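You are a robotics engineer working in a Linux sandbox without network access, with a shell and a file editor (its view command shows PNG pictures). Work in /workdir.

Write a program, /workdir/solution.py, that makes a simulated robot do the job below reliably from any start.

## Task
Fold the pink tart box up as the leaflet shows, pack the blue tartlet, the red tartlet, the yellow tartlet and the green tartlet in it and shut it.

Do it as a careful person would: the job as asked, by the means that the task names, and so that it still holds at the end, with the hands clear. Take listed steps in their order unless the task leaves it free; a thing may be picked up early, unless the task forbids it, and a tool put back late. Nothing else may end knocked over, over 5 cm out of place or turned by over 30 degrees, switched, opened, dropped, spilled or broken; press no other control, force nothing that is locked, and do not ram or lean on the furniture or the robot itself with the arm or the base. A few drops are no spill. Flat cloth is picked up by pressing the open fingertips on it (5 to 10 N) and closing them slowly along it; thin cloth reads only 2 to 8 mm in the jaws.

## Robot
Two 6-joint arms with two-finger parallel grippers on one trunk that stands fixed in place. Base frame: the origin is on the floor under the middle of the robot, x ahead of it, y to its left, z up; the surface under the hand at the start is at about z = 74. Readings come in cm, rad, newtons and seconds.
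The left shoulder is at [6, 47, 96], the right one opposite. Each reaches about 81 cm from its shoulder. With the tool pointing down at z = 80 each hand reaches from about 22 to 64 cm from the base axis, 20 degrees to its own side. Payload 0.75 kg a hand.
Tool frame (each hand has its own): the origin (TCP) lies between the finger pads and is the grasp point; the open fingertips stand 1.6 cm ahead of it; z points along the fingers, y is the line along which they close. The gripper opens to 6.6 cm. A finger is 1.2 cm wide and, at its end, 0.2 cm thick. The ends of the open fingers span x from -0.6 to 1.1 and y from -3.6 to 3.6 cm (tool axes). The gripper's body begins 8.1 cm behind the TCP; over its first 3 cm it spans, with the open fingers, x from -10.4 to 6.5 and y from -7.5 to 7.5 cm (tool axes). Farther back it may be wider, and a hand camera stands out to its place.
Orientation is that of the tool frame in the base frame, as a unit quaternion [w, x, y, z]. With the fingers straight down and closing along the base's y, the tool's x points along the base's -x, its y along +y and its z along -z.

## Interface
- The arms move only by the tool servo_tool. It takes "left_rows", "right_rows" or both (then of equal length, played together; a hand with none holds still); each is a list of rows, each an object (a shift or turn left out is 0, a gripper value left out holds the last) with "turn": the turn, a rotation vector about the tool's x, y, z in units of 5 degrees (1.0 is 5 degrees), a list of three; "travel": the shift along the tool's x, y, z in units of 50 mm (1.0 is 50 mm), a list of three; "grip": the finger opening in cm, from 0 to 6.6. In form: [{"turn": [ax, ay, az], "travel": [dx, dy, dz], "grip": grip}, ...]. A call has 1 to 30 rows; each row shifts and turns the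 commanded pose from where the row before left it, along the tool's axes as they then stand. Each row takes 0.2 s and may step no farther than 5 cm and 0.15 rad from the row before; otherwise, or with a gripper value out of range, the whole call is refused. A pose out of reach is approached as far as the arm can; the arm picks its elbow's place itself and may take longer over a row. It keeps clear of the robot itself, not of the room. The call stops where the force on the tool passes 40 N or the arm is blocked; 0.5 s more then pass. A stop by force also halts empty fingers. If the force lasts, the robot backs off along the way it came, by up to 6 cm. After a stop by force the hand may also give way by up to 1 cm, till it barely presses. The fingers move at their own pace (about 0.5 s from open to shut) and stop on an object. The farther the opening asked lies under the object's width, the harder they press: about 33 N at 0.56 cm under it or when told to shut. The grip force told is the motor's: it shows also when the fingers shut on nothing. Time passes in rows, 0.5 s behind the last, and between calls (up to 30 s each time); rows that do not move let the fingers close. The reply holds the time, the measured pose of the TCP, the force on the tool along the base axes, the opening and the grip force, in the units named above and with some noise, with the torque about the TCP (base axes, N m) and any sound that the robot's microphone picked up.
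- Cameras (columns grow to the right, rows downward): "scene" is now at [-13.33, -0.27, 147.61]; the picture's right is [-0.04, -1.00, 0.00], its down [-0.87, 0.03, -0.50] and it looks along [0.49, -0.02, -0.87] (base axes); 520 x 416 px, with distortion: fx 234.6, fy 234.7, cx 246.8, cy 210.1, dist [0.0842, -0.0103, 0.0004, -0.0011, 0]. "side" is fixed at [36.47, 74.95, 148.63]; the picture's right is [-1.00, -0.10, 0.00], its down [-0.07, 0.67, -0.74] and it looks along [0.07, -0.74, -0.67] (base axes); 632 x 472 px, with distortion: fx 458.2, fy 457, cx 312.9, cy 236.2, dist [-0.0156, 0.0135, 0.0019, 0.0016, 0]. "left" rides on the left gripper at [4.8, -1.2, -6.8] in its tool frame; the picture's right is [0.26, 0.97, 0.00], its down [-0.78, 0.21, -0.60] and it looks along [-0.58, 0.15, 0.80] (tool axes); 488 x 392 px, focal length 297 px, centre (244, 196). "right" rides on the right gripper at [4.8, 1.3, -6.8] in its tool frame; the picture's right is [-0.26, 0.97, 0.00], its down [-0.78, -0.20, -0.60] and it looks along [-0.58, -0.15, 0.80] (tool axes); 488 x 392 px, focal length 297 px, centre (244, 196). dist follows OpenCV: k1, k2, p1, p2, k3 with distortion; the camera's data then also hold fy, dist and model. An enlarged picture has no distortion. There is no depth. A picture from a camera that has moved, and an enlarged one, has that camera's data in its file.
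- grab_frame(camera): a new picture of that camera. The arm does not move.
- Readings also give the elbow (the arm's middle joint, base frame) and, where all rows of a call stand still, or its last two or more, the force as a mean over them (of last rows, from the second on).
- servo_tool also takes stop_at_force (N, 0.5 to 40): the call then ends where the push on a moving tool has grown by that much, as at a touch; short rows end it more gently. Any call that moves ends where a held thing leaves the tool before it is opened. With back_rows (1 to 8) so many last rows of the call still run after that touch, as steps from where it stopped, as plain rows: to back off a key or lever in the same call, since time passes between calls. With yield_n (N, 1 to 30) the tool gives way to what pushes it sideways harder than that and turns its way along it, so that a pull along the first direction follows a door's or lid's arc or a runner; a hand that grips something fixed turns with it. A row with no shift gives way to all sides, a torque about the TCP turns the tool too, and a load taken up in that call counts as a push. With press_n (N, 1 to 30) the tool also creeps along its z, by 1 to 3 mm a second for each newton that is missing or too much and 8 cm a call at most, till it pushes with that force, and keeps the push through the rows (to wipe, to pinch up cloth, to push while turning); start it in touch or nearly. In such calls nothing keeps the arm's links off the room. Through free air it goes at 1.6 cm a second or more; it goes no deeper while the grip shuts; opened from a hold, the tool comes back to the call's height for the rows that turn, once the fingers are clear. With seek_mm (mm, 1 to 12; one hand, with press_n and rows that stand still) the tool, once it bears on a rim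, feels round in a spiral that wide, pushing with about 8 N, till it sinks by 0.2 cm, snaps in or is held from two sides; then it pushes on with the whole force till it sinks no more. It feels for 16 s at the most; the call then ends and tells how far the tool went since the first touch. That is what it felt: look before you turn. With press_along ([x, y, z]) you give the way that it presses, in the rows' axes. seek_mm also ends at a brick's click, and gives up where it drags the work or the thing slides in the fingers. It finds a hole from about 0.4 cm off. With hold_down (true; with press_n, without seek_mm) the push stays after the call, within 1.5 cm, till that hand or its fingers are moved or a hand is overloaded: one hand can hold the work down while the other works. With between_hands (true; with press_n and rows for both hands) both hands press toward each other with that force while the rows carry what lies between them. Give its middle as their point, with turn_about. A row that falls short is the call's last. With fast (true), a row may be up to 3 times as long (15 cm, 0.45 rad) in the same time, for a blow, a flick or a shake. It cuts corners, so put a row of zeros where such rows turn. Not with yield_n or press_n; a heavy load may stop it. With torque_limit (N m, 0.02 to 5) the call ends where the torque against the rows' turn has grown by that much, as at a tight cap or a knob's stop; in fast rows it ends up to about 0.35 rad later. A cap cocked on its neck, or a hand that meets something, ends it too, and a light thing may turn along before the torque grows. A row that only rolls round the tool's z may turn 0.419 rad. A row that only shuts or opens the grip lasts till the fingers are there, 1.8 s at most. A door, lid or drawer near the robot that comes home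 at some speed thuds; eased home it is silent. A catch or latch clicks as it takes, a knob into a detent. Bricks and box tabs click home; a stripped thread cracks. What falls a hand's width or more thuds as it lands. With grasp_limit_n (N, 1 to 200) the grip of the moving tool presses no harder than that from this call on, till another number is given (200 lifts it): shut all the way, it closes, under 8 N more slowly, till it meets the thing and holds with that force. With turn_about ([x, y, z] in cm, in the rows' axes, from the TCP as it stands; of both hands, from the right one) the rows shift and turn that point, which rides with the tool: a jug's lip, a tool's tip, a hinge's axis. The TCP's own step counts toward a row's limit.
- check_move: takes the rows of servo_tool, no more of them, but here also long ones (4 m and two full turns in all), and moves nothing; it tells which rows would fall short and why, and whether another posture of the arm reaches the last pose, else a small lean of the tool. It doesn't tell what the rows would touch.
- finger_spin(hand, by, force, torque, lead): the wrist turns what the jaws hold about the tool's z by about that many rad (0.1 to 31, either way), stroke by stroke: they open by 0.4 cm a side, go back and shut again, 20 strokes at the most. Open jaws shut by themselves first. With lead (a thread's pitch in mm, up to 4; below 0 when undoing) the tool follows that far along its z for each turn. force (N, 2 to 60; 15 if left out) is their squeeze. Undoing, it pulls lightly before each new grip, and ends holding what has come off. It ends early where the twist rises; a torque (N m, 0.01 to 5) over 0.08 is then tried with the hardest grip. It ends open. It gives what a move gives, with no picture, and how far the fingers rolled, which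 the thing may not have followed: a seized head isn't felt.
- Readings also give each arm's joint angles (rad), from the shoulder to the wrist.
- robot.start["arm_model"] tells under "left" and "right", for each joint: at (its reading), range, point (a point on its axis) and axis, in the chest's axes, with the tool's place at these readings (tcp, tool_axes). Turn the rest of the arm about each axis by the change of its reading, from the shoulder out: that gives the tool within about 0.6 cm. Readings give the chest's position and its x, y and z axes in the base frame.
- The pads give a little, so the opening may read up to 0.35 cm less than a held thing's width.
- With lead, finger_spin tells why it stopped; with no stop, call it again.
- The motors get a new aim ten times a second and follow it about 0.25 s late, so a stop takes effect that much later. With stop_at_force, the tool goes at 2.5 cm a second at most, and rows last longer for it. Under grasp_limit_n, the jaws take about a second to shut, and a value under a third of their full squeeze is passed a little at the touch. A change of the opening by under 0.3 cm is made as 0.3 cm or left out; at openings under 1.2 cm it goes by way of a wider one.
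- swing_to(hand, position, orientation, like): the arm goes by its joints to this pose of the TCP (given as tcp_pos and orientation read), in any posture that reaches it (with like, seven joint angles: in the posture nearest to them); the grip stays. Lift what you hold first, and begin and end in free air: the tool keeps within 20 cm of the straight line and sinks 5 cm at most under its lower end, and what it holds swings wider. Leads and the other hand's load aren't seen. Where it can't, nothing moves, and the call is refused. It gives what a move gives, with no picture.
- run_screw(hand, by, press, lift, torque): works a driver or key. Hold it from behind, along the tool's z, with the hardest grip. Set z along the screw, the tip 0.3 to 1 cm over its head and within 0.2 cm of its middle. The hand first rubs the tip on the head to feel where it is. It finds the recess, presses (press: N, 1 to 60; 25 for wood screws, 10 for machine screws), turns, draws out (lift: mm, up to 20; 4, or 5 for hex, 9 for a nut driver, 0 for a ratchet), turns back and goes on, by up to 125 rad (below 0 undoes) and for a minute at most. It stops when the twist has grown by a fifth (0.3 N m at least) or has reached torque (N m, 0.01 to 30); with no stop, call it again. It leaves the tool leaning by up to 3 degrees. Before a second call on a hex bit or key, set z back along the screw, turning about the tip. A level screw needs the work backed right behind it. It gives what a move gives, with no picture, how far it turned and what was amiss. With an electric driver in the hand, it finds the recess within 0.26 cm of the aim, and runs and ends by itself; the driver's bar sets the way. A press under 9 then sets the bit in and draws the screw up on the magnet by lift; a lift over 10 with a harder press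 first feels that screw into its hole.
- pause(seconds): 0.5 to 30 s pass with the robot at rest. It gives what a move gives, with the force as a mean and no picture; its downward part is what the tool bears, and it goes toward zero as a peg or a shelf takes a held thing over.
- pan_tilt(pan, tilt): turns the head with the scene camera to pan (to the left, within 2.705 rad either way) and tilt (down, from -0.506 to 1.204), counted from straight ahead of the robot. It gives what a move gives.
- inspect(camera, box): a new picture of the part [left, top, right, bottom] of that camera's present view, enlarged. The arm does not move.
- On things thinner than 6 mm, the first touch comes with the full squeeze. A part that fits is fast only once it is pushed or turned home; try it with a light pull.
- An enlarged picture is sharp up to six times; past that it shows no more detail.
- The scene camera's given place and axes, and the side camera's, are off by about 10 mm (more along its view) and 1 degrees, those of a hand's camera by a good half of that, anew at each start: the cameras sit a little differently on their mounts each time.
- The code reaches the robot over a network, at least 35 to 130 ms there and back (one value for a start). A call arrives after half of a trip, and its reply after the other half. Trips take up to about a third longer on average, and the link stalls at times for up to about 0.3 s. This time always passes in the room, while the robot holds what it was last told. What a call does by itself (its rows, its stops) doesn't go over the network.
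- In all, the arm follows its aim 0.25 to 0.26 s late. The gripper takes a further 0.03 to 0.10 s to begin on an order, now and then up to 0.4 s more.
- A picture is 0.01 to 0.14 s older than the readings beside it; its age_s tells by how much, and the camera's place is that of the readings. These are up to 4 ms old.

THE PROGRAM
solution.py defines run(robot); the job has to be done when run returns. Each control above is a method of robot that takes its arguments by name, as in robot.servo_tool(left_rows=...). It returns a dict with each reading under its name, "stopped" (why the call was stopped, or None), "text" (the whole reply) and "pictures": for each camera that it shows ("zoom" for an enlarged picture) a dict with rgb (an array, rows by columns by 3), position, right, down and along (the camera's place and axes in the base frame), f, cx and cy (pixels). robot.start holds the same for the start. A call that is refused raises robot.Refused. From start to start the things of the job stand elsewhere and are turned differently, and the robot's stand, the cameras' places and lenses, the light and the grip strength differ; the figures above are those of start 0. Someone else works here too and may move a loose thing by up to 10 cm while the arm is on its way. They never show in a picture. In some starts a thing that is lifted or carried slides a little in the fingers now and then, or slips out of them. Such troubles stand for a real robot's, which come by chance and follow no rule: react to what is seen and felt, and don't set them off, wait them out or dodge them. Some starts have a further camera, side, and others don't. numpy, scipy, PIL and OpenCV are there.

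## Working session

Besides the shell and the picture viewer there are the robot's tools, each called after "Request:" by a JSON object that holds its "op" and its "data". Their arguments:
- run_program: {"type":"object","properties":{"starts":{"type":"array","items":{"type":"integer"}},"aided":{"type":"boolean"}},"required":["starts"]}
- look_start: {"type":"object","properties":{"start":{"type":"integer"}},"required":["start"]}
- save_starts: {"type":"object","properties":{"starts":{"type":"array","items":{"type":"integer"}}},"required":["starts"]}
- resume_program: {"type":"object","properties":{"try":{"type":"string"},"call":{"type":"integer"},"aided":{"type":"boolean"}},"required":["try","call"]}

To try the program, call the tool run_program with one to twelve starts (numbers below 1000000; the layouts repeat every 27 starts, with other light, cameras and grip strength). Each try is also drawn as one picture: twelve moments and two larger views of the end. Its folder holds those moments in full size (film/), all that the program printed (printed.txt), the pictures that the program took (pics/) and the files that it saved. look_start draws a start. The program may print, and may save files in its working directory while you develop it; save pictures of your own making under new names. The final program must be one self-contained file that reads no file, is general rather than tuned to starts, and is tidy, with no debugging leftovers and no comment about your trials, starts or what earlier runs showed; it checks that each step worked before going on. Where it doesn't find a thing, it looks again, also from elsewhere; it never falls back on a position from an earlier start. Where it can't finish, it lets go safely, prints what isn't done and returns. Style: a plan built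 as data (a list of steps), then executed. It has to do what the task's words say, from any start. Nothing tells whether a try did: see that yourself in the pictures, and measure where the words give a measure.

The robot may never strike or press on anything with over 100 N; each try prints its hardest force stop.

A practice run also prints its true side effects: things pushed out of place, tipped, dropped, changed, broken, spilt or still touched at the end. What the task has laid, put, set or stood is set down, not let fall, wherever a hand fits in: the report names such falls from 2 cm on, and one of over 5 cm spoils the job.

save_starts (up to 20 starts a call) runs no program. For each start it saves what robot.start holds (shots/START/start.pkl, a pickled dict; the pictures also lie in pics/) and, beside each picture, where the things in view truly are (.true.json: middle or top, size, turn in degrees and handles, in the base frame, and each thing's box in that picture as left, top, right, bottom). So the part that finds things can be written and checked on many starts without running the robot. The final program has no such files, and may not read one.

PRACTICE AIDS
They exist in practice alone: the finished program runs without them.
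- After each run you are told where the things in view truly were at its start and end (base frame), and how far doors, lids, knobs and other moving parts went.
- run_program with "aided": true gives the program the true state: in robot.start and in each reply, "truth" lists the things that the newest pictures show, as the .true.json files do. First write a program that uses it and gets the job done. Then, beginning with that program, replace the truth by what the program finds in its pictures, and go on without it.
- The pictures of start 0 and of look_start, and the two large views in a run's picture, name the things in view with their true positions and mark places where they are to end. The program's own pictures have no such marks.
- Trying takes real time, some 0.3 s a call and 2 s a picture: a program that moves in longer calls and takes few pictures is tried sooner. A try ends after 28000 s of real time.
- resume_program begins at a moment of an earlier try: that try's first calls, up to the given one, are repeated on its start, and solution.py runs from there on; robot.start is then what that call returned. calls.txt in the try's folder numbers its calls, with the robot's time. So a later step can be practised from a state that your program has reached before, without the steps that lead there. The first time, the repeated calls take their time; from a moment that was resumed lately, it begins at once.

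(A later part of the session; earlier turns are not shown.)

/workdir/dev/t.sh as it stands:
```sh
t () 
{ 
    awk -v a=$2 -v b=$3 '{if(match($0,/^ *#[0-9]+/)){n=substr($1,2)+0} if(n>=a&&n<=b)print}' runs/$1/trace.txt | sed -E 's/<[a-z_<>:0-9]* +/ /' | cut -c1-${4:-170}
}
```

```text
start 411: the program ran to its end; ended at 1649 s after 768 calls; force stops 0; side effects: none; picture: runs/070_start411/film.png
truly, at the start (base frame, cm): pink tart box middle [41.7, 8.2, 74.1], turned 31.0 degrees; blue tartlet middle [44.3, 40.6, 75.4], turned 88.0 degrees; pink tart box inside top [41.6, 8.3, 74.3], turned 31.0 degrees; red tartlet middle [46.7, 50.9, 75.4], turned 143.0 degrees; yellow tartlet middle [49.5, -25.4, 75.4], turned -178.0 degrees; green tartlet middle [57.3, -12.8, 75.4], turned 0.0 degrees; pink tart box left front ear middle [37.8, -6.7, 74.1], turned to -0.0 degrees (shut 90.0, open 0.0); pink tart box left side middle [32.2, 2.6, 74.1], turned to -0.0 degrees (shut 90.0, open 0.0); pink tart box right back ear middle [45.7, 23.1, 74.1], turned to 0.0 degrees (shut 90.0, open 0.0); pink tart box back wall middle [36.1, 17.7, 74.1], turned to -0.0 degrees (shut 90.0, open 0.0); pink tart box right lid wing middle [39.1, 32.0, 74.1], turned to 0.0 degrees (shut 90.0, open 0.0); pink tart box lid middle [30.7, 26.7, 74.1], turned to -0.0 degrees (shut 90.0, open 0.0); pink tart box front wall middle [47.4, -1.3, 74.1], turned to -0.0 degrees (shut 90.0, open 0.0); pink tart box wall top middle [49.0, -4.0, 74.1], turned to -0.0 degrees (shut 90.0, open 0.0); pink tart box inner wall middle [50.6, -6.7, 74.1], turned to -0.0 degrees (shut 90.0, open 0.0); pink tart box right side middle [51.2, 13.8, 74.1], turned to -0.0 degrees (shut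 90.0, open 0.0)
truly, at the end (base frame, cm): pink tart box middle [39.9, -2.3, 74.1], turned 0.0 degrees; blue tartlet middle [42.7, -3.9, 75.7], turned 2.0 degrees; pink tart box inside top [39.9, -2.1, 74.3], turned 0.0 degrees; red tartlet middle [36.3, -4.0, 75.7], turned -33.0 degrees; yellow tartlet middle [36.6, 2.2, 75.7], turned -79.0 degrees; green tartlet middle [43.1, 2.3, 75.7], turned 29.0 degrees; pink tart box wall top middle [39.9, -10.1, 79.8], turned to 93.8 degrees (shut 90.0, open 0.0); pink tart box left front ear middle [34.7, -10.1, 77.0], turned to 89.6 degrees (shut 90.0, open 0.0); pink tart box front wall middle [39.9, -10.4, 77.0], turned to 89.5 degrees (shut 90.0, open 0.0); pink tart box inner wall middle [39.9, -9.7, 77.0], turned to 85.5 degrees (shut 90.0, open 0.0); pink tart box lid flap middle [39.9, -9.3, 77.0], turned to 86.1 degrees (shut 90.0, open 0.0); pink tart box right front ear middle [45.1, -10.1, 77.0], turned to 89.6 degrees (shut 90.0, open 0.0); pink tart box left back ear middle [34.7, 5.6, 77.0], turned to 90.0 degrees (shut 90.0, open 0.0); pink tart box back wall middle [40.0, 6.0, 77.0], turned to 87.9 degrees (shut 90.0, open 0.0); pink tart box right back ear middle [45.2, 5.6, 77.0], turned to 89.6 degrees (shut 90.0, open 0.0)
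truly, parts that move: pink tart box left front ear turns from 90 (shut) to 0 (open) degrees: -0 at the start, -36.1 to 158.5 on the way, 89.6 at the end; pink tart box left side turns from 90 (shut) to 0 (open) degrees: -0 at the start, -0 to 148.9 on the way, 89.8 at the end; pink tart box right back ear turns from 90 (shut) to 0 (open) degrees: 0 at the start, -43.9 to 155 on the way, 89.6 at the end; pink tart box back wall turns from 90 (shut) to 0 (open) degrees: -0 at the start, -0.2 to 90.5 on the way, 87.9 at the end; pink tart box right lid wing turns from 90 (shut) to 0 (open) degrees: 0 at the start, 0 to 167 on the way, 98 at the end; pink tart box lid turns from 90 (shut) to 0 (open) degrees: -0 at the start, -0.4 to 93.7 on the way, 93.7 at the end; pink tart box front wall turns from 90 (shut) to 0 (open) degrees: -0 at the start, -0.1 to 90.5 on the way, 89.5 at the end; pink tart box wall top turns from 90 (shut) to 0 (open) degrees: -0 at the start, -0 to 97.5 on the way, 93.8 at the end

start 412: the program ran to its end; ended at 1226 s after 597 calls; force stops 0; side effects: none; picture: runs/070_start412/film.png
truly, at the start (base frame, cm): pink tart box middle [32.3, -4.8, 74.1], turned 168.0 degrees; blue tartlet middle [28.4, 22.9, 75.4], turned -155.0 degrees; pink tart box inside top [32.2, -5.0, 74.3], turned 168.0 degrees; red tartlet middle [56.6, 16.4, 75.4], turned 98.0 degrees; yellow tartlet middle [52.8, -35.3, 75.4], turned -115.0 degrees; green tartlet middle [28.9, -51.6, 75.4], turned -130.0 degrees; pink tart box front wall middle [34.5, 6.0, 74.1], turned to -0.0 degrees (shut 90.0, open 0.0); pink tart box left lid wing middle [37.5, -28.2, 74.1], turned to 0.0 degrees (shut 90.0, open 0.0); pink tart box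 wall top middle [35.2, 9.1, 74.1], turned to -0.0 degrees (shut 90.0, open 0.0); pink tart box inner wall middle [35.8, 12.2, 74.1], turned to -0.0 degrees (shut 90.0, open 0.0); pink tart box left front ear middle [45.2, 3.5, 74.1], turned to -0.0 degrees (shut 90.0, open 0.0); pink tart box right front ear middle [23.7, 8.0, 74.1], turned to -0.0 degrees (shut 90.0, open 0.0); pink tart box lid flap middle [25.8, -35.7, 74.1], turned to 0.0 degrees (shut 90.0, open 0.0); pink tart box left side middle [43.1, -7.1, 74.1], turned to -0.0 degrees (shut 90.0, open 0.0); pink tart box lid middle [27.9, -25.9, 74.1], turned to 0.0 degrees (shut 90.0, open 0.0); pink tart box right side middle [21.5, -2.5, 74.1], turned to -0.0 degrees (shut 90.0, open 0.0)
truly, at the end (base frame, cm): pink tart box middle [39.9, 4.2, 74.1], turned 178.0 degrees; blue tartlet middle [42.8, -0.1, 75.7], turned 159.0 degrees; pink tart box inside top [39.9, 4.0, 74.3], turned 178.0 degrees; red tartlet middle [36.1, 0.1, 75.7], turned 175.0 degrees; yellow tartlet middle [43.3, 6.0, 75.7], turned -85.0 degrees; green tartlet middle [36.6, 6.4, 75.7], turned -50.0 degrees; pink tart box wall top middle [40.2, 12.0, 79.8], turned to 92.7 degrees (shut 90.0, open 0.0); pink tart box right front ear middle [35.0, 12.2, 77.0], turned to 89.6 degrees (shut 90.0, open 0.0); pink tart box front wall middle [40.2, 12.3, 77.0], turned to 89.5 degrees (shut 90.0, open 0.0); pink tart box inner wall middle [40.1, 11.6, 77.0], turned to 86.6 degrees (shut 90.0, open 0.0); pink tart box lid flap middle [40.1, 11.2, 76.8], turned to 85.4 degrees (shut 90.0, open 0.0); pink tart box left front ear middle [45.4, 11.8, 77.0], turned to 89.6 degrees (shut 90.0, open 0.0); pink tart box right side middle [31.8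, 4.4, 77.0], turned to 90.2 degrees (shut 90.0, open 0.0); pink tart box right lid wing middle [32.2, 4.0, 77.3], turned to 90.9 degrees (shut 90.0, open 0.0); pink tart box lid middle [39.9, 3.5, 79.5], turned to 94.4 degrees (shut 90.0, open 0.0); pink tart box back wall middle [39.6, -4.1, 77.0], turned to 88.0 degrees (shut 90.0, open 0.0)
truly, parts that move: pink tart box front wall turns from 90 (shut) to 0 (open) degrees: -0 at the start, -0.2 to 90.6 on the way, 89.5 at the end; pink tart box left lid wing turns from 90 (shut) to 0 (open) degrees: 0 at the start, 0 to 165.8 on the way, 98.1 at the end; pink tart box wall top turns from 90 (shut) to 0 (open) degrees: -0 at the start, -0.5 to 94.1 on the way, 92.7 at the end; pink tart box inner wall turns from 90 (shut) to 0 (open) degrees: -0 at the start, -0 to 136.7 on the way, 86.6 at the end; pink tart box left front ear turns from 90 (shut) to 0 (open) degrees: -0 at the start, -72.9 to 156.7 on the way, 89.6 at the end; pink tart box right front ear turns from 90 (shut) to 0 (open) degrees: -0 at the start, -63 to 157.7 on the way, 89.6 at the end; pink tart box lid flap turns from 90 (shut) to 0 (open) degrees: 0 at the start, -38.7 to 122.2 on the way, 85.4 at the end; pink tart box left side turns from 90 (shut) to 0 (open) degrees: -0 at the start, -0 to 159.3 on the way, 90.2 at the end

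start 413: the program ran to its end; ended at 1160 s after 536 calls; force stops 0; side effects: none; picture: runs/070_start413/film.png
truly, at the start (base frame, cm): pink tart box middle [36.1, 2.2, 74.1], turned 4.0 degrees; blue tartlet middle [64.8, 24.8, 75.4], turned 25.0 degrees; pink tart box inside top [36.1, 2.4, 74.3], turned 4.0 degrees; red tartlet middle [42.9, 42.2, 75.4], turned 10.0 degrees; yellow tartlet middle [35.4, -35.4, 75.4], turned 98.0 degrees; green tartlet middle [59.4, -38.3, 75.4], turned -27.0 degrees; pink tart box left front ear middle [25.9, -9.2, 74.1], turned to -0.0 degrees (shut 90.0, open 0.0); pink tart box left back ear middle [24.4, 12.2, 74.1], turned to 0.0 degrees (shut 90.0, open 0.0); pink tart box back wall middle [35.4, 13.3, 74.1], turned to -0.0 degrees (shut 90.0, open 0.0); pink tart box left side middle [25.1, 1.5, 74.1], turned to -0.0 degrees (shut 90.0, open 0.0); pink tart box front wall middle [36.9, -8.8, 74.1], turned to -0.0 degrees (shut 90.0, open 0.0); pink tart box wall top middle [37.1, -11.9, 74.1], turned to -0.0 degrees (shut 90.0, open 0.0); pink tart box inner wall middle [37.3, -15.1, 74.1], turned to -0.0 degrees (shut 90.0, open 0.0); pink tart box left lid wing middle [24.7, 23.4, 74.1], turned to 0.0 degrees (shut 90.0, open 0.0); pink tart box lid middle [34.6, 23.7, 74.1], turned to 0.0 degrees (shut 90.0, open 0.0); pink tart box right back ear middle [46.3, 13.7, 74.1], turned to 0.0 degrees (shut 90.0, open 0.0)
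truly, at the end (base frame, cm): pink tart box middle [39.5, -4.2, 74.1], turned -2.0 degrees; blue tartlet middle [42.7, -6.4, 75.7], turned -10.0 degrees; pink tart box inside top [39.5, -4.0, 74.3], turned -2.0 degrees; red tartlet middle [36.1, -5.7, 75.7], turned -33.0 degrees; yellow tartlet middle [42.6, -0.2, 75.7], turned 98.0 degrees; green tartlet middle [36.1, 0.6, 75.7], turned 92.0 degrees; pink tart box wall top middle [39.2, -12.0, 79.8], turned to 93.0 degrees (shut 90.0, open 0.0); pink tart box left front ear middle [33.9, -11.8, 77.0], turned to 89.6 degrees (shut 90.0, open 0.0); pink tart box front wall middle [39.2, -12.4, 77.0], turned to 89.5 degrees (shut 90.0, open 0.0); pink tart box inner wall middle [39.2, -11.6, 77.0], turned to 86.3 degrees (shut 90.0, open 0.0); pink tart box lid flap middle [39.2, -11.2, 76.9], turned to 85.5 degrees (shut 90.0, open 0.0); pink tart box right front ear middle [44.3, -12.2, 77.0], turned to 89.6 degrees (shut 90.0, open 0.0); pink tart box left back ear middle [34.5, 3.9, 77.0], turned to 89.6 degrees (shut 90.0, open 0.0); pink tart box back wall middle [39.8, 4.1, 77.0], turned to 87.9 degrees (shut 90.0, open 0.0); pink tart box lid middle [39.5, -3.5, 79.5], turned to 94.3 degrees (shut 90.0, open 0.0); pink tart box left side middle [31.3, -3.9, 77.0], turned to 89.7 degrees (shut 90.0, open 0.0)
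truly, parts that move: pink tart box left front ear turns from 90 (shut) to 0 (open) degrees: -0 at the start, -61 to 154.3 on the way, 89.6 at the end; pink tart box left back ear turns from 90 (shut) to 0 (open) degrees: 0 at the start, -60.9 to 157.8 on the way, 89.6 at the end; pink tart box back wall turns from 90 (shut) to 0 (open) degrees: -0 at the start, -0.3 to 90.5 on the way, 87.9 at the end; pink tart box left side turns from 90 (shut) to 0 (open) degrees: -0 at the start, -0 to 155.6 on the way, 89.7 at the end; pink tart box front wall turns from 90 (shut) to 0 (open) degrees: -0 at the start, -0.1 to 90.6 on the way, 89.5 at the end; pink tart box wall top turns from 90 (shut) to 0 (open) degrees: -0 at the start, -0 to 94.2 on the way, 93 at the end; pink tart box inner wall turns from 90 (shut) to 0 (open) degrees: -0 at the start, -0 to 136.3 on the way, 86.3 at the end; pink tart box left lid wing turns from 90 (shut) to 0 (open) degrees: 0 at the start, 0 to 163.6 on the way, 88.6 at the end

start 414: the program ran to its end; ended at 1287 s after 610 calls; force stops 0; side effects: none; picture: runs/070_start414/film.png
truly, at the start (base frame, cm): pink tart box middle [44.7, -7.7, 74.1], turned 4.0 degrees; blue tartlet middle [33.7, 43.1, 75.4], turned 113.0 degrees; pink tart box inside top [44.7, -7.5, 74.3], turned 4.0 degrees; red tartlet middle [47.9, 47.8, 75.4], turned -178.0 degrees; yellow tartlet middle [51.0, -36.3, 75.4], turned 58.0 degrees; green tartlet middle [31.5, -30.9, 75.4], turned -36.0 degrees; pink tart box left lid wing middle [33.2, 13.3, 74.1], turned to 0.0 degrees (shut 90.0, open 0.0); pink tart box left back ear middle [32.9, 2.2, 74.1], turned to 0.0 degrees (shut 90.0, open 0.0); pink tart box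 lid middle [43.1, 13.7, 74.1], turned to 0.0 degrees (shut 90.0, open 0.0); pink tart box left side middle [33.8, -8.6, 74.1], turned to -0.0 degrees (shut 90.0, open 0.0); pink tart box left front ear middle [34.6, -19.3, 74.1], turned to -0.0 degrees (shut 90.0, open 0.0); pink tart box back wall middle [43.9, 3.3, 74.1], turned to -0.0 degrees (shut 90.0, open 0.0); pink tart box lid flap middle [42.3, 23.7, 74.1], turned to 0.0 degrees (shut 90.0, open 0.0); pink tart box front wall middle [45.6, -18.7, 74.1], turned to -0.0 degrees (shut 90.0, open 0.0); pink tart box wall top middle [45.8, -21.9, 74.1], turned to -0.0 degrees (shut 90.0, open 0.0); pink tart box right lid wing middle [52.9, 14.8, 74.1], turned to 0.0 degrees (shut 90.0, open 0.0)
truly, at the end (base frame, cm): pink tart box middle [39.5, -2.9, 74.1], turned 3.0 degrees; blue tartlet middle [36.7, -4.8, 75.7], turned 51.0 degrees; pink tart box inside top [39.5, -2.7, 74.3], turned 3.0 degrees; red tartlet middle [42.7, -4.6, 75.7], turned 117.0 degrees; yellow tartlet middle [36.1, 1.2, 75.7], turned 172.0 degrees; green tartlet middle [43.0, 1.6, 75.7], turned -64.0 degrees; pink tart box wall top middle [39.9, -10.7, 79.8], turned to 92.5 degrees (shut 90.0, open 0.0); pink tart box left front ear middle [34.7, -10.9, 77.0], turned to 89.6 degrees (shut 90.0, open 0.0); pink tart box front wall middle [39.9, -11.0, 77.0], turned to 89.5 degrees (shut 90.0, open 0.0); pink tart box inner wall middle [39.9, -10.3, 77.0], turned to 86.8 degrees (shut 90.0, open 0.0); pink tart box lid flap middle [39.9, -9.9, 77.0], turned to 85.9 degrees (shut 90.0, open 0.0); pink tart box right front ear middle [45.1, -10.4, 77.0], turned to 89.6 degrees (shut 90.0, open 0.0); pink tart box left back ear middle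 [34.0, 4.7, 77.0], turned to 90.1 degrees (shut 90.0, open 0.0); pink tart box back wall middle [39.2, 5.4, 77.0], turned to 87.9 degrees (shut 90.0, open 0.0); pink tart box left side middle [31.4, -3.2, 77.0], turned to 89.7 degrees (shut 90.0, open 0.0); pink tart box left lid wing middle [31.8, -2.8, 77.4], turned to 88.2 degrees (shut 90.0, open 0.0)
truly, parts that move: pink tart box left lid wing turns from 90 (shut) to 0 (open) degrees: 0 at the start, 0 to 163.1 on the way, 88.2 at the end; pink tart box left back ear turns from 90 (shut) to 0 (open) degrees: 0 at the start, -32.4 to 156.5 on the way, 90.1 at the end; pink tart box lid turns from 90 (shut) to 0 (open) degrees: 0 at the start, -0.4 to 93.9 on the way, 93.9 at the end; pink tart box left side turns from 90 (shut) to 0 (open) degrees: -0 at the start, -0 to 148 on the way, 89.7 at the end; pink tart box left front ear turns from 90 (shut) to 0 (open) degrees: -0 at the start, -32.5 to 155.5 on the way, 89.6 at the end; pink tart box back wall turns from 90 (shut) to 0 (open) degrees: -0 at the start, -0.9 to 90.5 on the way, 87.9 at the end; pink tart box lid flap turns from 90 (shut) to 0 (open) degrees: 0 at the start, -31.5 to 128.5 on the way, 85.9 at the end; pink tart box front wall turns from 90 (shut) to 0 (open) degrees: -0 at the start, -0.2 to 90.5 on the way, 89.5 at the end

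start 425: the program ran to its end; ended at 1390 s after 651 calls; force stops 0; side effects: none; picture: runs/070_start425/film.png
truly, at the start (base frame, cm): pink tart box middle [27.7, 0.2, 74.1], turned -12.0 degrees; blue tartlet middle [43.9, 37.4, 75.4], turned -78.0 degrees; pink tart box inside top [27.7, 0.4, 74.3], turned -12.0 degrees; red tartlet middle [37.8, 45.2, 75.4], turned 79.0 degrees; yellow tartlet middle [34.5, -32.4, 75.4], turned 144.0 degrees; green tartlet middle [51.7, -22.7, 75.4], turned -15.0 degrees; pink tart box right lid wing middle [41.9, 19.6, 74.1], turned to 0.0 degrees (shut 90.0, open 0.0); pink tart box lid middle [32.1, 21.3, 74.1], turned to 0.0 degrees (shut 90.0, open 0.0); pink tart box back wall middle [30.0, 11.0, 74.1], turned to -0.0 degrees (shut 90.0, open 0.0); pink tart box right back ear middle [40.7, 8.5, 74.1], turned to 0.0 degrees (shut 90.0, open 0.0); pink tart box lid flap middle [34.2, 31.1, 74.1], turned to 0.0 degrees (shut 90.0, open 0.0); pink tart box right front ear middle [36.3, -12.6, 74.1], turned to -0.0 degrees (shut 90.0, open 0.0); pink tart box right side middle [38.5, -2.0, 74.1], turned to -0.0 degrees (shut 90.0, open 0.0); pink tart box front wall middle [25.4, -10.6, 74.1], turned to -0.0 degrees (shut 90.0, open 0.0); pink tart box left lid wing middle [22.5, 23.7, 74.1], turned to 0.0 degrees (shut 90.0, open 0.0); pink tart box wall top middle [24.8, -13.7, 74.1], turned to -0.0 degrees (shut 90.0, open 0.0)
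truly, at the end (base frame, cm): pink tart box middle [38.6, -3.7, 74.1], turned 3.0 degrees; blue tartlet middle [42.1, -6.0, 75.7], turned -140.0 degrees; pink tart box inside top [38.5, -3.5, 74.3], turned 3.0 degrees; red tartlet middle [35.9, -6.1, 75.7], turned 27.0 degrees; yellow tartlet middle [41.4, 0.4, 75.7], turned 131.0 degrees; green tartlet middle [34.7, 0.2, 75.7], turned -83.0 degrees; pink tart box wall top middle [38.9, -11.5, 79.8], turned to 92.6 degrees (shut 90.0, open 0.0); pink tart box left front ear middle [33.7, -11.7, 77.0], turned to 89.6 degrees (shut 90.0, open 0.0); pink tart box front wall middle [38.9, -11.8, 77.0], turned to 89.5 degrees (shut 90.0, open 0.0); pink tart box inner wall middle [38.9, -11.1, 77.0], turned to 86.7 degrees (shut 90.0, open 0.0); pink tart box lid flap middle [38.9, -10.7, 76.8], turned to 85.5 degrees (shut 90.0, open 0.0); pink tart box right front ear middle [44.1, -11.2, 77.0], turned to 89.6 degrees (shut 90.0, open 0.0); pink tart box back wall middle [38.2, 4.6, 77.0], turned to 88.0 degrees (shut 90.0, open 0.0); pink tart box left back ear middle [33.0, 3.9, 77.0], turned to 90.2 degrees (shut 90.0, open 0.0); pink tart box left side middle [30.4, -4.0, 77.0], turned to 89.9 degrees (shut 90.0, open 0.0); box leaflet middle [63.7, 14.8, 87.3], turned -102.0 degrees
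truly, parts that move: pink tart box right lid wing turns from 90 (shut) to 0 (open) degrees: 0 at the start, 0 to 163.3 on the way, 95.8 at the end; pink tart box lid turns from 90 (shut) to 0 (open) degrees: 0 at the start, -0.3 to 94.4 on the way, 94.4 at the end; pink tart box back wall turns from 90 (shut) to 0 (open) degrees: -0 at the start, -0.3 to 90.5 on the way, 88 at the end; pink tart box right back ear turns from 90 (shut) to 0 (open) degrees: 0 at the start, -70.6 to 156 on the way, 90.1 at the end; pink tart box lid flap turns from 90 (shut) to 0 (open) degrees: 0 at the start, -32.4 to 123.3 on the way, 85.5 at the end; pink tart box right front ear turns from 90 (shut) to 0 (open) degrees: -0 at the start, -68.4 to 156.2 on the way, 89.6 at the end; pink tart box right side turns from 90 (shut) to 0 (open) degrees: -0 at the start, -0 to 158.7 on the way, 90 at the end; pink tart box front wall turns from 90 (shut) to 0 (open) degrees: -0 at the start, -0.2 to 90.5 on the way, 89.5 at the end

start 431: the program ran to its end; ended at 1505 s after 679 calls; force stops 1, the hardest at 40 N; side effects: none; picture: runs/070_start431/film.png
truly, at the start (base frame, cm): pink tart box middle [39.4, 11.4, 74.1], turned 36.0 degrees; blue tartlet middle [31.2, 47.2, 75.4], turned 12.0 degrees; pink tart box inside top [39.3, 11.6, 74.3], turned 36.0 degrees; red tartlet middle [58.6, 40.0, 75.4], turned -155.0 degrees; yellow tartlet middle [52.4, -21.8, 75.4], turned 158.0 degrees; green tartlet middle [43.4, -23.7, 75.4], turned -108.0 degrees; pink tart box right back ear middle [42.0, 26.6, 74.1], turned to 0.0 degrees (shut 90.0, open 0.0); pink tart box back wall middle [32.9, 20.4, 74.1], turned to -0.0 degrees (shut 90.0, open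 0.0); pink tart box right lid wing middle [34.6, 35.0, 74.1], turned to 0.0 degrees (shut 90.0, open 0.0); pink tart box lid middle [26.7, 28.9, 74.1], turned to -0.0 degrees (shut 90.0, open 0.0); pink tart box right side middle [48.3, 17.9, 74.1], turned to -0.0 degrees (shut 90.0, open 0.0); pink tart box left back ear middle [24.2, 13.7, 74.1], turned to 0.0 degrees (shut 90.0, open 0.0); pink tart box left lid wing middle [18.5, 23.3, 74.1], turned to 0.0 degrees (shut 90.0, open 0.0); pink tart box lid flap middle [20.8, 37.0, 74.1], turned to 0.0 degrees (shut 90.0, open 0.0); pink tart box left side middle [30.5, 5.0, 74.1], turned to -0.0 degrees (shut 90.0, open 0.0); pink tart box left front ear middle [36.8, -3.7, 74.1], turned to -0.0 degrees (shut 90.0, open 0.0)
truly, at the end (base frame, cm): pink tart box middle [39.7, -3.4, 74.1], turned 0.0 degrees; blue tartlet middle [42.9, -5.4, 75.7], turned -106.0 degrees; pink tart box inside top [39.7, -3.2, 74.3], turned 0.0 degrees; red tartlet middle [36.5, -5.0, 75.7], turned -168.0 degrees; yellow tartlet middle [36.5, 1.4, 75.7], turned -102.0 degrees; green tartlet middle [42.8, 0.9, 75.7], turned -96.0 degrees; pink tart box wall top middle [39.7, -11.2, 79.8], turned to 93.1 degrees (shut 90.0, open 0.0); pink tart box left front ear middle [34.5, -11.2, 77.0], turned to 89.6 degrees (shut 90.0, open 0.0); pink tart box front wall middle [39.7, -11.6, 77.0], turned to 89.5 degrees (shut 90.0, open 0.0); pink tart box inner wall middle [39.7, -10.8, 77.0], turned to 86.2 degrees (shut 90.0, open 0.0); pink tart box lid flap middle [39.7, -10.4, 76.8], turned to 85.3 degrees (shut 90.0, open 0.0); pink tart box right front ear middle [44.9, -11.2, 77.0], turned to 89.6 degrees (shut 90.0, open 0.0);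 pink tart box left back ear middle [34.5, 4.5, 77.0], turned to 90.1 degrees (shut 90.0, open 0.0); pink tart box back wall middle [39.7, 4.9, 77.0], turned to 88.0 degrees (shut 90.0, open 0.0); pink tart box left side middle [31.5, -3.4, 77.0], turned to 89.8 degrees (shut 90.0, open 0.0); pink tart box lid middle [39.7, -2.7, 79.5], turned to 94.5 degrees (shut 90.0, open 0.0)
truly, parts that move: pink tart box right back ear turns from 90 (shut) to 0 (open) degrees: 0 at the start, -71.3 to 154.2 on the way, 89.7 at the end; pink tart box back wall turns from 90 (shut) to 0 (open) degrees: -0 at the start, -0.2 to 90.5 on the way, 88 at the end; pink tart box right lid wing turns from 90 (shut) to 0 (open) degrees: 0 at the start, 0 to 163.6 on the way, 96.1 at the end; pink tart box lid turns from 90 (shut) to 0 (open) degrees: -0 at the start, -0.3 to 94.5 on the way, 94.5 at the end; pink tart box right side turns from 90 (shut) to 0 (open) degrees: -0 at the start, -0 to 158.9 on the way, 89.8 at the end; pink tart box left back ear turns from 90 (shut) to 0 (open) degrees: 0 at the start, -58.1 to 153.7 on the way, 90.1 at the end; pink tart box left lid wing turns from 90 (shut) to 0 (open) degrees: 0 at the start, 0 to 158.3 on the way, 89.6 at the end; pink tart box lid flap turns from 90 (shut) to 0 (open) degrees: 0 at the start, -38.8 to 128.8 on the way, 85.3 at the end
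```

```bash
cd /workdir; for d in runs/070_*; do echo "== $d"; grep -E "FAILED|x[234] |Traceback|Error|^15 |^20 |stopped" $d/log.txt | cut -c1-200; echo -n "   top: "; grep -A3 -m1 "raise_back:1405" $d/trace.txt | grep -oE "(bw|lid|flap)=[-0-9]+" | tr '\n' ' '; echo -n " lift: ";  grep -A3 "lift_lid:" $d/trace.txt | grep " look .*bw=" | sed -E 's/.* (bw=[-0-9]+ lid=[-0-9]+) .*/\1/' | cut -c1-30| tr '\n' ' '; echo; done
```

```text
== runs/070_start405
   FAILED the blue tartlet is no longer where it was @ sight_tartlet:1690<w_sight:2059<ta
2 #30 t119 ets out of the way x2 40.4,-17.7,353 
15 #411 t899 nd crease the flap  bw=0(1) flap=51(49) 39.9,-2.1,358 
20 #561 t1217 shut the lid  lid=91(94) flap=80(86) fw=102(102) nw=89(88) 39.9,-2.9,358 
   top: flap=-37 bw=90 bw=91 lid=28 flap=55 lid=2 flap=99 lid=1  lift: bw=7 lid=12 
== runs/070_start406
   FAILED the right arm does not reach [38. 13. 76.] @ leg:716<slide:1084<hold:1112<carry
15 #415 t948 nd crease the flap  bw=-1(1) flap=52(51) 39.8,-1.9,358 
   FAILED the yellow tartlet is no longer where it was @ sight_tartlet:1690<w_sight:2059<ta
18 #509 t1090 the yellow tartlet x2 39.2,-2.5,358 
20 #574 t1278 shut the lid  lid=92(94) flap=87(86) fw=101(101) nw=90(89) 39.8,-3.1,359 
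   top: flap=-31 bw=90 bw=91 lid=27 flap=50 flap=94  lift: bw=4 lid=10 
== runs/070_start407
   #208 servo_tool ['stopped in row 15 (right hand): the held thing left the tool; the commanded pose is now the measured one']
   #252 servo_tool ['stopped in row 15 (left hand): the held thing left the tool; the commanded pose is now the measured one']
15 #390 t895 nd crease the flap  bw=-1(1) flap=53(51) 39.8,-1.7,358 
20 #544 t1223 shut the lid  lid=93(94) flap=88(85) fw=99(99) nw=91(89) 39.8,-2.8,356 
   top: flap=-32 bw=90 bw=91 lid=28 flap=51 lid=3 flap=98 lid=2  lift: bw=5 lid=11 
== runs/070_start408
   FAILED the near wing's edge could not be lifted @ pry:1160<crease:1199<action:2104<c
14 #327 t844 ease the near wing x2 nw=98(97) 39.5,-1.8,2 
15 #414 t960 nd crease the flap  bw=-0(1) flap=54(53) 39.0,-2.6,3 
   FAILED the red tartlet is no longer where it was @ sight_tartlet:1690<w_sight:2059<ta
17 #484 t1068 ck the red tartlet x2 38.8,-2.8,2 
20 #583 t1294 shut the lid  lid=94(94) flap=88(85) fw=97(97) nw=92(91) 39.6,-3.3,3 
   top: flap=-35 bw=90 bw=91 lid=28 flap=54 lid=2 flap=96 lid=3  lift: bw=5 lid=14 
== runs/070_start409
15 #393 t897 nd crease the flap  bw=-1(1) flap=54(52) 39.8,-1.8,-2 
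20 #542 t1214 shut the lid  lid=93(94) flap=88(85) fw=101(100) nw=101(90) 40.0,-2.9,-4 
   top: flap=-40 bw=90 bw=91 lid=29 flap=57 flap=101  lift: bw=5 lid=11 
== runs/070_start410
   #407 servo_tool ['stopped in row 4 (left hand): the force on the tool passed its limit at 40 N (the readings are from after the stop); the commanded pose is now the measured one']
   FAILED a move was cut short: stopped in row 4 (left hand): the force on the tool passed its limit at 40 N (the readings are from after the stop); the commanded pose is now the measured one @ raise_
15 #380 t959 nd crease the flap x2 bw=-0(1) flap=54(53) 39.8,2.6,177 
20 #565 t1286 shut the lid  lid=94(93) flap=88(87) fw=98(99) nw=92(89) 40.1,3.2,177 
   top: flap=-39 bw=90 bw=91 lid=29 flap=-34 flap=57 flap=100  lift: bw=5 lid=11 
== runs/070_start411
11 #266 t675  up the front wall x2 frw=49(46) 39.4,-3.6,2 
12 #326 t1003  and lock its tabs x3 frw=90(90) wt=86(84) iw=94(95) bw=0(-0) 40.3,-4.0,-2 
15 #568 t1320 nd crease the flap  bw=-0(1) flap=52(51) 39.5,-2.0,0 
20 #723 t1644 shut the lid  lid=93(94) flap=88(86) fw=98(98) nw=90(88) 39.9,-2.4,-0 
   top: flap=-31 bw=90 bw=91 lid=28 flap=48 flap=93 lid=2  lift: bw=5 lid=10 
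== runs/070_start412
15 #397 t896 nd crease the flap  bw=-0(1) flap=56(54) 39.3,3.0,179 
20 #551 t1221 shut the lid  lid=94(94) flap=80(85) fw=98(98) nw=93(91) 39.8,4.1,178 
   top: flap=-38 bw=90 bw=91 lid=29 flap=-34 flap=55 flap=99 lid=1  lift: bw=5 lid=11 
== runs/070_start413
   #370 servo_tool ['stopped in row 3 (left hand): the held thing left the tool; the commanded pose is now the measured one']
15 #345 t834 nd crease the flap  bw=-1(1) flap=47(45) 39.2,-2.4,-1 
20 #492 t1156 shut the lid  lid=93(94) flap=90(86) fw=96(96) nw=90(89) 39.2,-3.5,-1 
   top: flap=-32 bw=90 bw=91 lid=29 flap=49 flap=93 lid=3  lift: bw=4 lid=11 
== runs/070_start414
   #161 servo_tool ['stopped in row 15 (right hand): the held thing left the tool; the commanded pose is now the measured one']
   #313 servo_tool ['stopped in row 10 (right hand): the held thing left the tool; the commanded pose is now the measured one']
12 #244 t717  and lock its tabs x2 frw=90(90) wt=86(93) iw=94(86) bw=0(-0) 39.9,-5.1,4 
15 #412 t962 nd crease the flap  bw=-1(1) flap=54(53) 39.4,-2.0,3 
20 #565 t1282 shut the lid  lid=93(94) flap=62(86) fw=98(98) nw=90(88) 39.6,-3.2,3 
   top: flap=-31 bw=90 bw=91 lid=29 flap=49 lid=3 flap=94 lid=2  lift: bw=5 lid=10 
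== runs/070_start425
15 #450 t1050 nd crease the flap  bw=-0(1) flap=52(51) 38.5,-2.7,363 
20 #606 t1385 shut the lid  lid=94(94) flap=88(86) fw=96(96) nw=92(89) 38.8,-3.6,363 
   top: flap=-32 bw=90 bw=91 lid=30 flap=50 flap=97 lid=3  lift: bw=6 lid=11 
== runs/070_start431
   #249 servo_tool ['stopped in row 4 (right hand): the force on the tool passed its limit at 40 N (the readings are from after the stop); the commanded pose is now the measured one']
   FAILED a move was cut short: stopped in row 4 (right hand): the force on the tool passed its limit at 40 N (the readings are from after the stop); the commanded pose is now the measured one @ tuck:
11 #285 t824  up the front wall x3 frw=51(51) 39.4,-3.8,0 
15 #474 t1174 nd crease the flap  bw=0(1) flap=53(52) 39.5,-1.6,1 
20 #635 t1500 shut the lid  lid=93(94) flap=88(85) fw=96(96) nw=92(90) 39.5,-3.1,-0 
   top: flap=-39 bw=90 bw=91 lid=29 flap=-34 flap=56 flap=99 lid=2  lift: bw=6 lid=12 
```

```bash
cd /workdir; . dev/t.sh; t 070_start410 398 416 170; echo; grep -B6 -A2 "does not reach" runs/070_start406/trace.txt | sed -E 's/<[a-z_<>:0-9]* +/ /' | cut -c1-170; echo; t 070_start431 285 335 150 | grep -v -E "settle|travel|rise"
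```

```text
#398 pry:1146 R 0.0,31.1,0.3 e0.0,0.5,0.2 g6.50 P8 F26 |  
#399 pry:1149 R 0.1,30.8,0.4 e0.1,0.3,0.1 g6.06 P8 F21 | flap=4 box=38.9,2.4,177 
#400 pry:1149 R 0.1,30.8,0.8 e0.1,0.3,0.1 g6.02 P8 F20 | flap=13 
#401 pry:1149 R 0.2,30.3,1.8 e0.2,0.1,0.1 g5.78 P8 F23 | flap=38 
#402 pry:1150 |  
#403 pry:1152 R 0.3,31.0,2.1 e0.3,0.1,0.3 g6.23 P1 F10 | flap=18 
#404 pry:1153 R 0.2,31.4,0.7 e0.2,0.1,0.5 g6.23 P0 F9 |  
#405 raise_back:1396 R -0.0,32.9,1.5 e-0.0,0.1,-0.0 g4.03 P0 F3 |  
#406 raise_back:1397 R 0.2,30.4,3.5 e0.2,0.1,0.4 g1.61 P0 F6 | flap=24 
   #407 servo_tool ['stopped in row 4 (left hand): the force on the tool passed its limit at 40 N (the readings are from after the stop); the commanded pose is now the me
   FAILED a move was cut short: stopped in row 4 (left hand): the force on the tool passed its limit at 40 N (the readings are from after the stop); the commanded pose is
#407 raise_back:1402 R 0.2,29.9,3.7 e0.0,0.0,0.0 g0.25 P0 F2 | flap=49 box=38.9,2.3,177 
#408 open_by:984 L 0.4,-0.0,0.5 e0.3,-0.1,0.1 g1.56 P0 F2 R 0.1,30.1,3.6 e-0.0,0.2,-0.1 g1.77 P0 F3 | flap=25 box=39.0,2.6,177 
#409 ease_off:987 L 0.7,0.3,1.8 e0.3,-0.1,0.0 g1.56 P0 F7 R 0.7,29.9,4.9 e0.1,0.1,0.3 g1.77 P0 F6 | flap=24 box=39.1,2.8,178 t2 
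#410 open_by:984 L 0.7,0.3,1.9 e0.3,-0.1,0.1 g6.55 P0 F7 R 0.8,29.9,5.0 e0.2,0.1,0.4 g6.59 P0 F6 | flap=22 box=39.1,2.9,178 
#411 rise:954 L 0.8,0.4,12.4 e0.4,-0.0,0.1 g6.55 P0 F4 R 0.6,30.1,12.9 e-0.0,0.2,0.3 g6.59 P0 F5 | flap=21 box=39.1,3.0,178 
#412 travel:969 R -5.2,44.5,22.9 e-0.0,0.4,0.5 g6.59 P0 F7 |  
#413 travel:969 L -9.3,-39.2,22.9 e0.4,-0.0,0.4 g6.55 P0 F6 |  
#414 look 40.0,2.7,177.5 v237/15 err 0.90,-0.34,-0.5 bw=-2 lid=4 WRONG flap=0(21) 4.2s
#415 look 40.0,2.7,177.7 v252/1 err 0.90,-0.31,-0.3 flap=18  1.0s
#416 look 40.0,2.7,177.6 v252/0 err 0.89,-0.32,-0.4 flap=21  1.2s

#322 settle:734 R -2.2,15.7,1.2 e0.0,-0.1,-0.3 g0.00 P0 F14 |  
#323 settle:734 R -1.9,16.5,2.8 e0.3,0.7,1.3 g0.00 P0 F4 |  
#324 settle:734 R -2.3,15.8,1.6 e0.0,-0.0,0.1 g0.00 P0 F17 |  
#325 look 39.9,-4.6,357.0 v146/8 err -0.24,-0.33,-0.0  WRONG iw=94(88) 0.3s
#326 plant:1001 R -2.4,15.7,0.9 e-0.1,-0.1,0.4 g0.00 P14 F25 | box=40.1,-4.2,-3 
#327 look 39.9,-4.6,356.9 v139/2 err -0.23,-0.37,-0.1  WRONG iw=94(88) 0.3s
   FAILED the right arm does not reach [38. 13. 76.] @ leg:716<slide:1084<hold:1112<carry
#328 open_by:984 L -10.4,45.8,22.9 e-0.3,0.0,0.5 g1.50 P0 F5 R -1.9,15.4,1.1 e0.4,-0.3,0.5 g1.40 P0 F17 | nw=1 fw=1 box=40.1,-4.0,-3 
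#329 ease_off:987 L -10.4,45.8,23.5 e-0.3,-0.0,0.4 g1.50 P0 F7 R -2.1,15.9,2.0 e-0.0,-0.3,-0.2 g1.45 P0 F5 | box=40.1,-3.9,-3 

#286 look 39.4,-3.6,-1.0 v200/8 err -0.27,0.19,0.0   0.3s
#290 look 39.2,-4.1,-1.0 v277/9 err -0.27,0.20,-0.0   0.3s
   choose (0, 22, 90) [ 2.7  1.7 12.9  5.5 25.6  1.4 22.5 20.5]
#292 hover:996 L -0.2,1.6,1.4 e-0.2,0.0,-0.1 g0.00 P0 F3 |  
#293 look 39.2,-4.1,-1.1 v219/11 err -0.28,0.21,-0.1   0.3s
#294 plant:1001 L -0.1,1.6,0.4 e-0.1,-0.0,-0.0 g0.00 P14 F24 | box=39.5,-4.4,-1 
#295 look 39.3,-4.2,-1.0 v216/10 err -0.23,0.24,-0.0   0.3s
   choose (0, 0, 0) [ 2.5  2.2 13.5 13.6  2.4  0.7 23.  16.3]
#297 hover:996 R 0.1,-17.1,1.4 e0.1,-0.1,0.3 g6.58 P0 F4 |  
#299 pry:1144 R 0.3,-16.7,0.7 e0.3,-0.4,0.6 g6.59 P6 F27 |  
#300 pry:1146 R 0.3,-16.7,0.7 e0.3,-0.4,0.6 g6.59 P6 F28 |  
#301 pry:1149 R 0.2,-16.0,0.5 e0.2,0.3,0.2 g4.54 P6 F10 | wt=1 box=39.5,-4.3,-1 
#302 pry:1149 R 0.1,-15.7,0.8 e0.1,0.6,0.0 g3.55 P6 F8 |  
#303 pry:1149 R -0.0,-15.7,1.4 e-0.0,0.3,-0.5 g3.50 P6 F9 |  
#304 pry:1150 |  
#305 pry:1152 R 0.2,-16.9,2.1 e0.2,-0.2,0.2 g6.50 P1 F6 | box=39.5,-4.2,-1 
#306 pry:1153 R 0.2,-16.9,0.5 e0.2,0.2,0.3 g6.59 P0 F9 |  
#308 look 39.3,-4.0,-0.7 v219/11 err -0.23,0.18,0.3 iw=1  1.3s
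#310 hover:996 R 0.2,-17.2,1.0 e0.2,-0.1,-0.1 g6.59 P0 F4 |  
#312 pry:1144 R 0.1,-16.9,0.4 e0.1,-0.6,0.3 g6.59 P6 F28 |  
#313 pry:1146 R 0.1,-16.9,0.4 e0.1,-0.6,0.3 g6.59 P6 F28 |  
#314 pry:1149 R 0.1,-16.9,0.6 e0.1,-0.5,0.2 g6.53 P6 F25 | iw=2 wt=3 
#315 pry:1149 R 0.1,-16.8,1.0 e0.1,-0.5,0.3 g6.48 P6 F26 | iw=6 wt=6 
#316 pry:1149 R 0.2,-16.3,2.0 e0.2,-0.4,0.2 g6.30 P6 F27 | iw=21 wt=14 box=39.5,-4.2,0 
#317 pry:1150 | iw=23 wt=13 
#318 pry:1152 R 0.2,-16.4,2.1 e0.2,0.3,0.3 g6.58 P1 F11 | iw=8 wt=0 
#319 pry:1153 R 0.0,-16.8,0.7 e0.0,0.3,0.4 g6.59 P0 F10 | iw=4 wt=-3 
#320 raise_front:1268 R 0.3,-16.0,0.6 e0.3,-0.2,0.3 g5.97 P0 F12 | iw=3 wt=-2 
#321 raise_front:1269 R 0.0,-13.6,4.3 e0.0,0.2,-0.0 g1.57 P0 F8 | iw=7 
#322 raise_front:1270 R -0.1,-13.7,4.5 e-0.1,0.7,0.2 g0.00 P1 F9 |  
#323 raise_front:1271 R -0.5,-7.5,9.4 e-0.5,0.7,-0.0 g0.00 P2 F10 |  
#324 raise_front:1272 |  
#325 raise_front:1274 R -0.0,-12.3,8.4 e-0.0,0.1,0.2 g2.98 P0 F6 |  
#326 raise_front:1275 R -0.1,-13.1,12.8 e-0.1,0.3,0.2 g2.98 P0 F5 |  
#328 look 39.3,-4.0,-0.6 v218/11 err -0.23,0.23,-0.6 frw=-1 iw=8  5.1s
#330 look 39.3,-4.0,-0.6 v218/11 err -0.23,0.23,-0.6 frw=0 iw=6  6.1s
#331 look 39.3,-4.0,-0.6 v218/11 err -0.23,0.22,-0.6 frw=0 iw=5  6.2s
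#332 look 39.3,-4.0,-0.6 v218/10 err -0.23,0.21,-0.6 frw=-0 iw=9  6.2s
#333 look 39.3,-4.0,-0.6 v218/11 err -0.24,0.22,-0.6   0.3s
   again frw=-0 iw=8 fs=86 ns=88 ffe=94 fbe=92 nfe=93 nbe=94
   choose (0, 0, 0) [ 2.5  2.2 13.5 13.7  2.3  0.7 23.1 16.3]
#335 hover:996 R -0.1,-17.0,1.3 e-0.1,0.1,0.2 g6.59 P0 F4 |  
```

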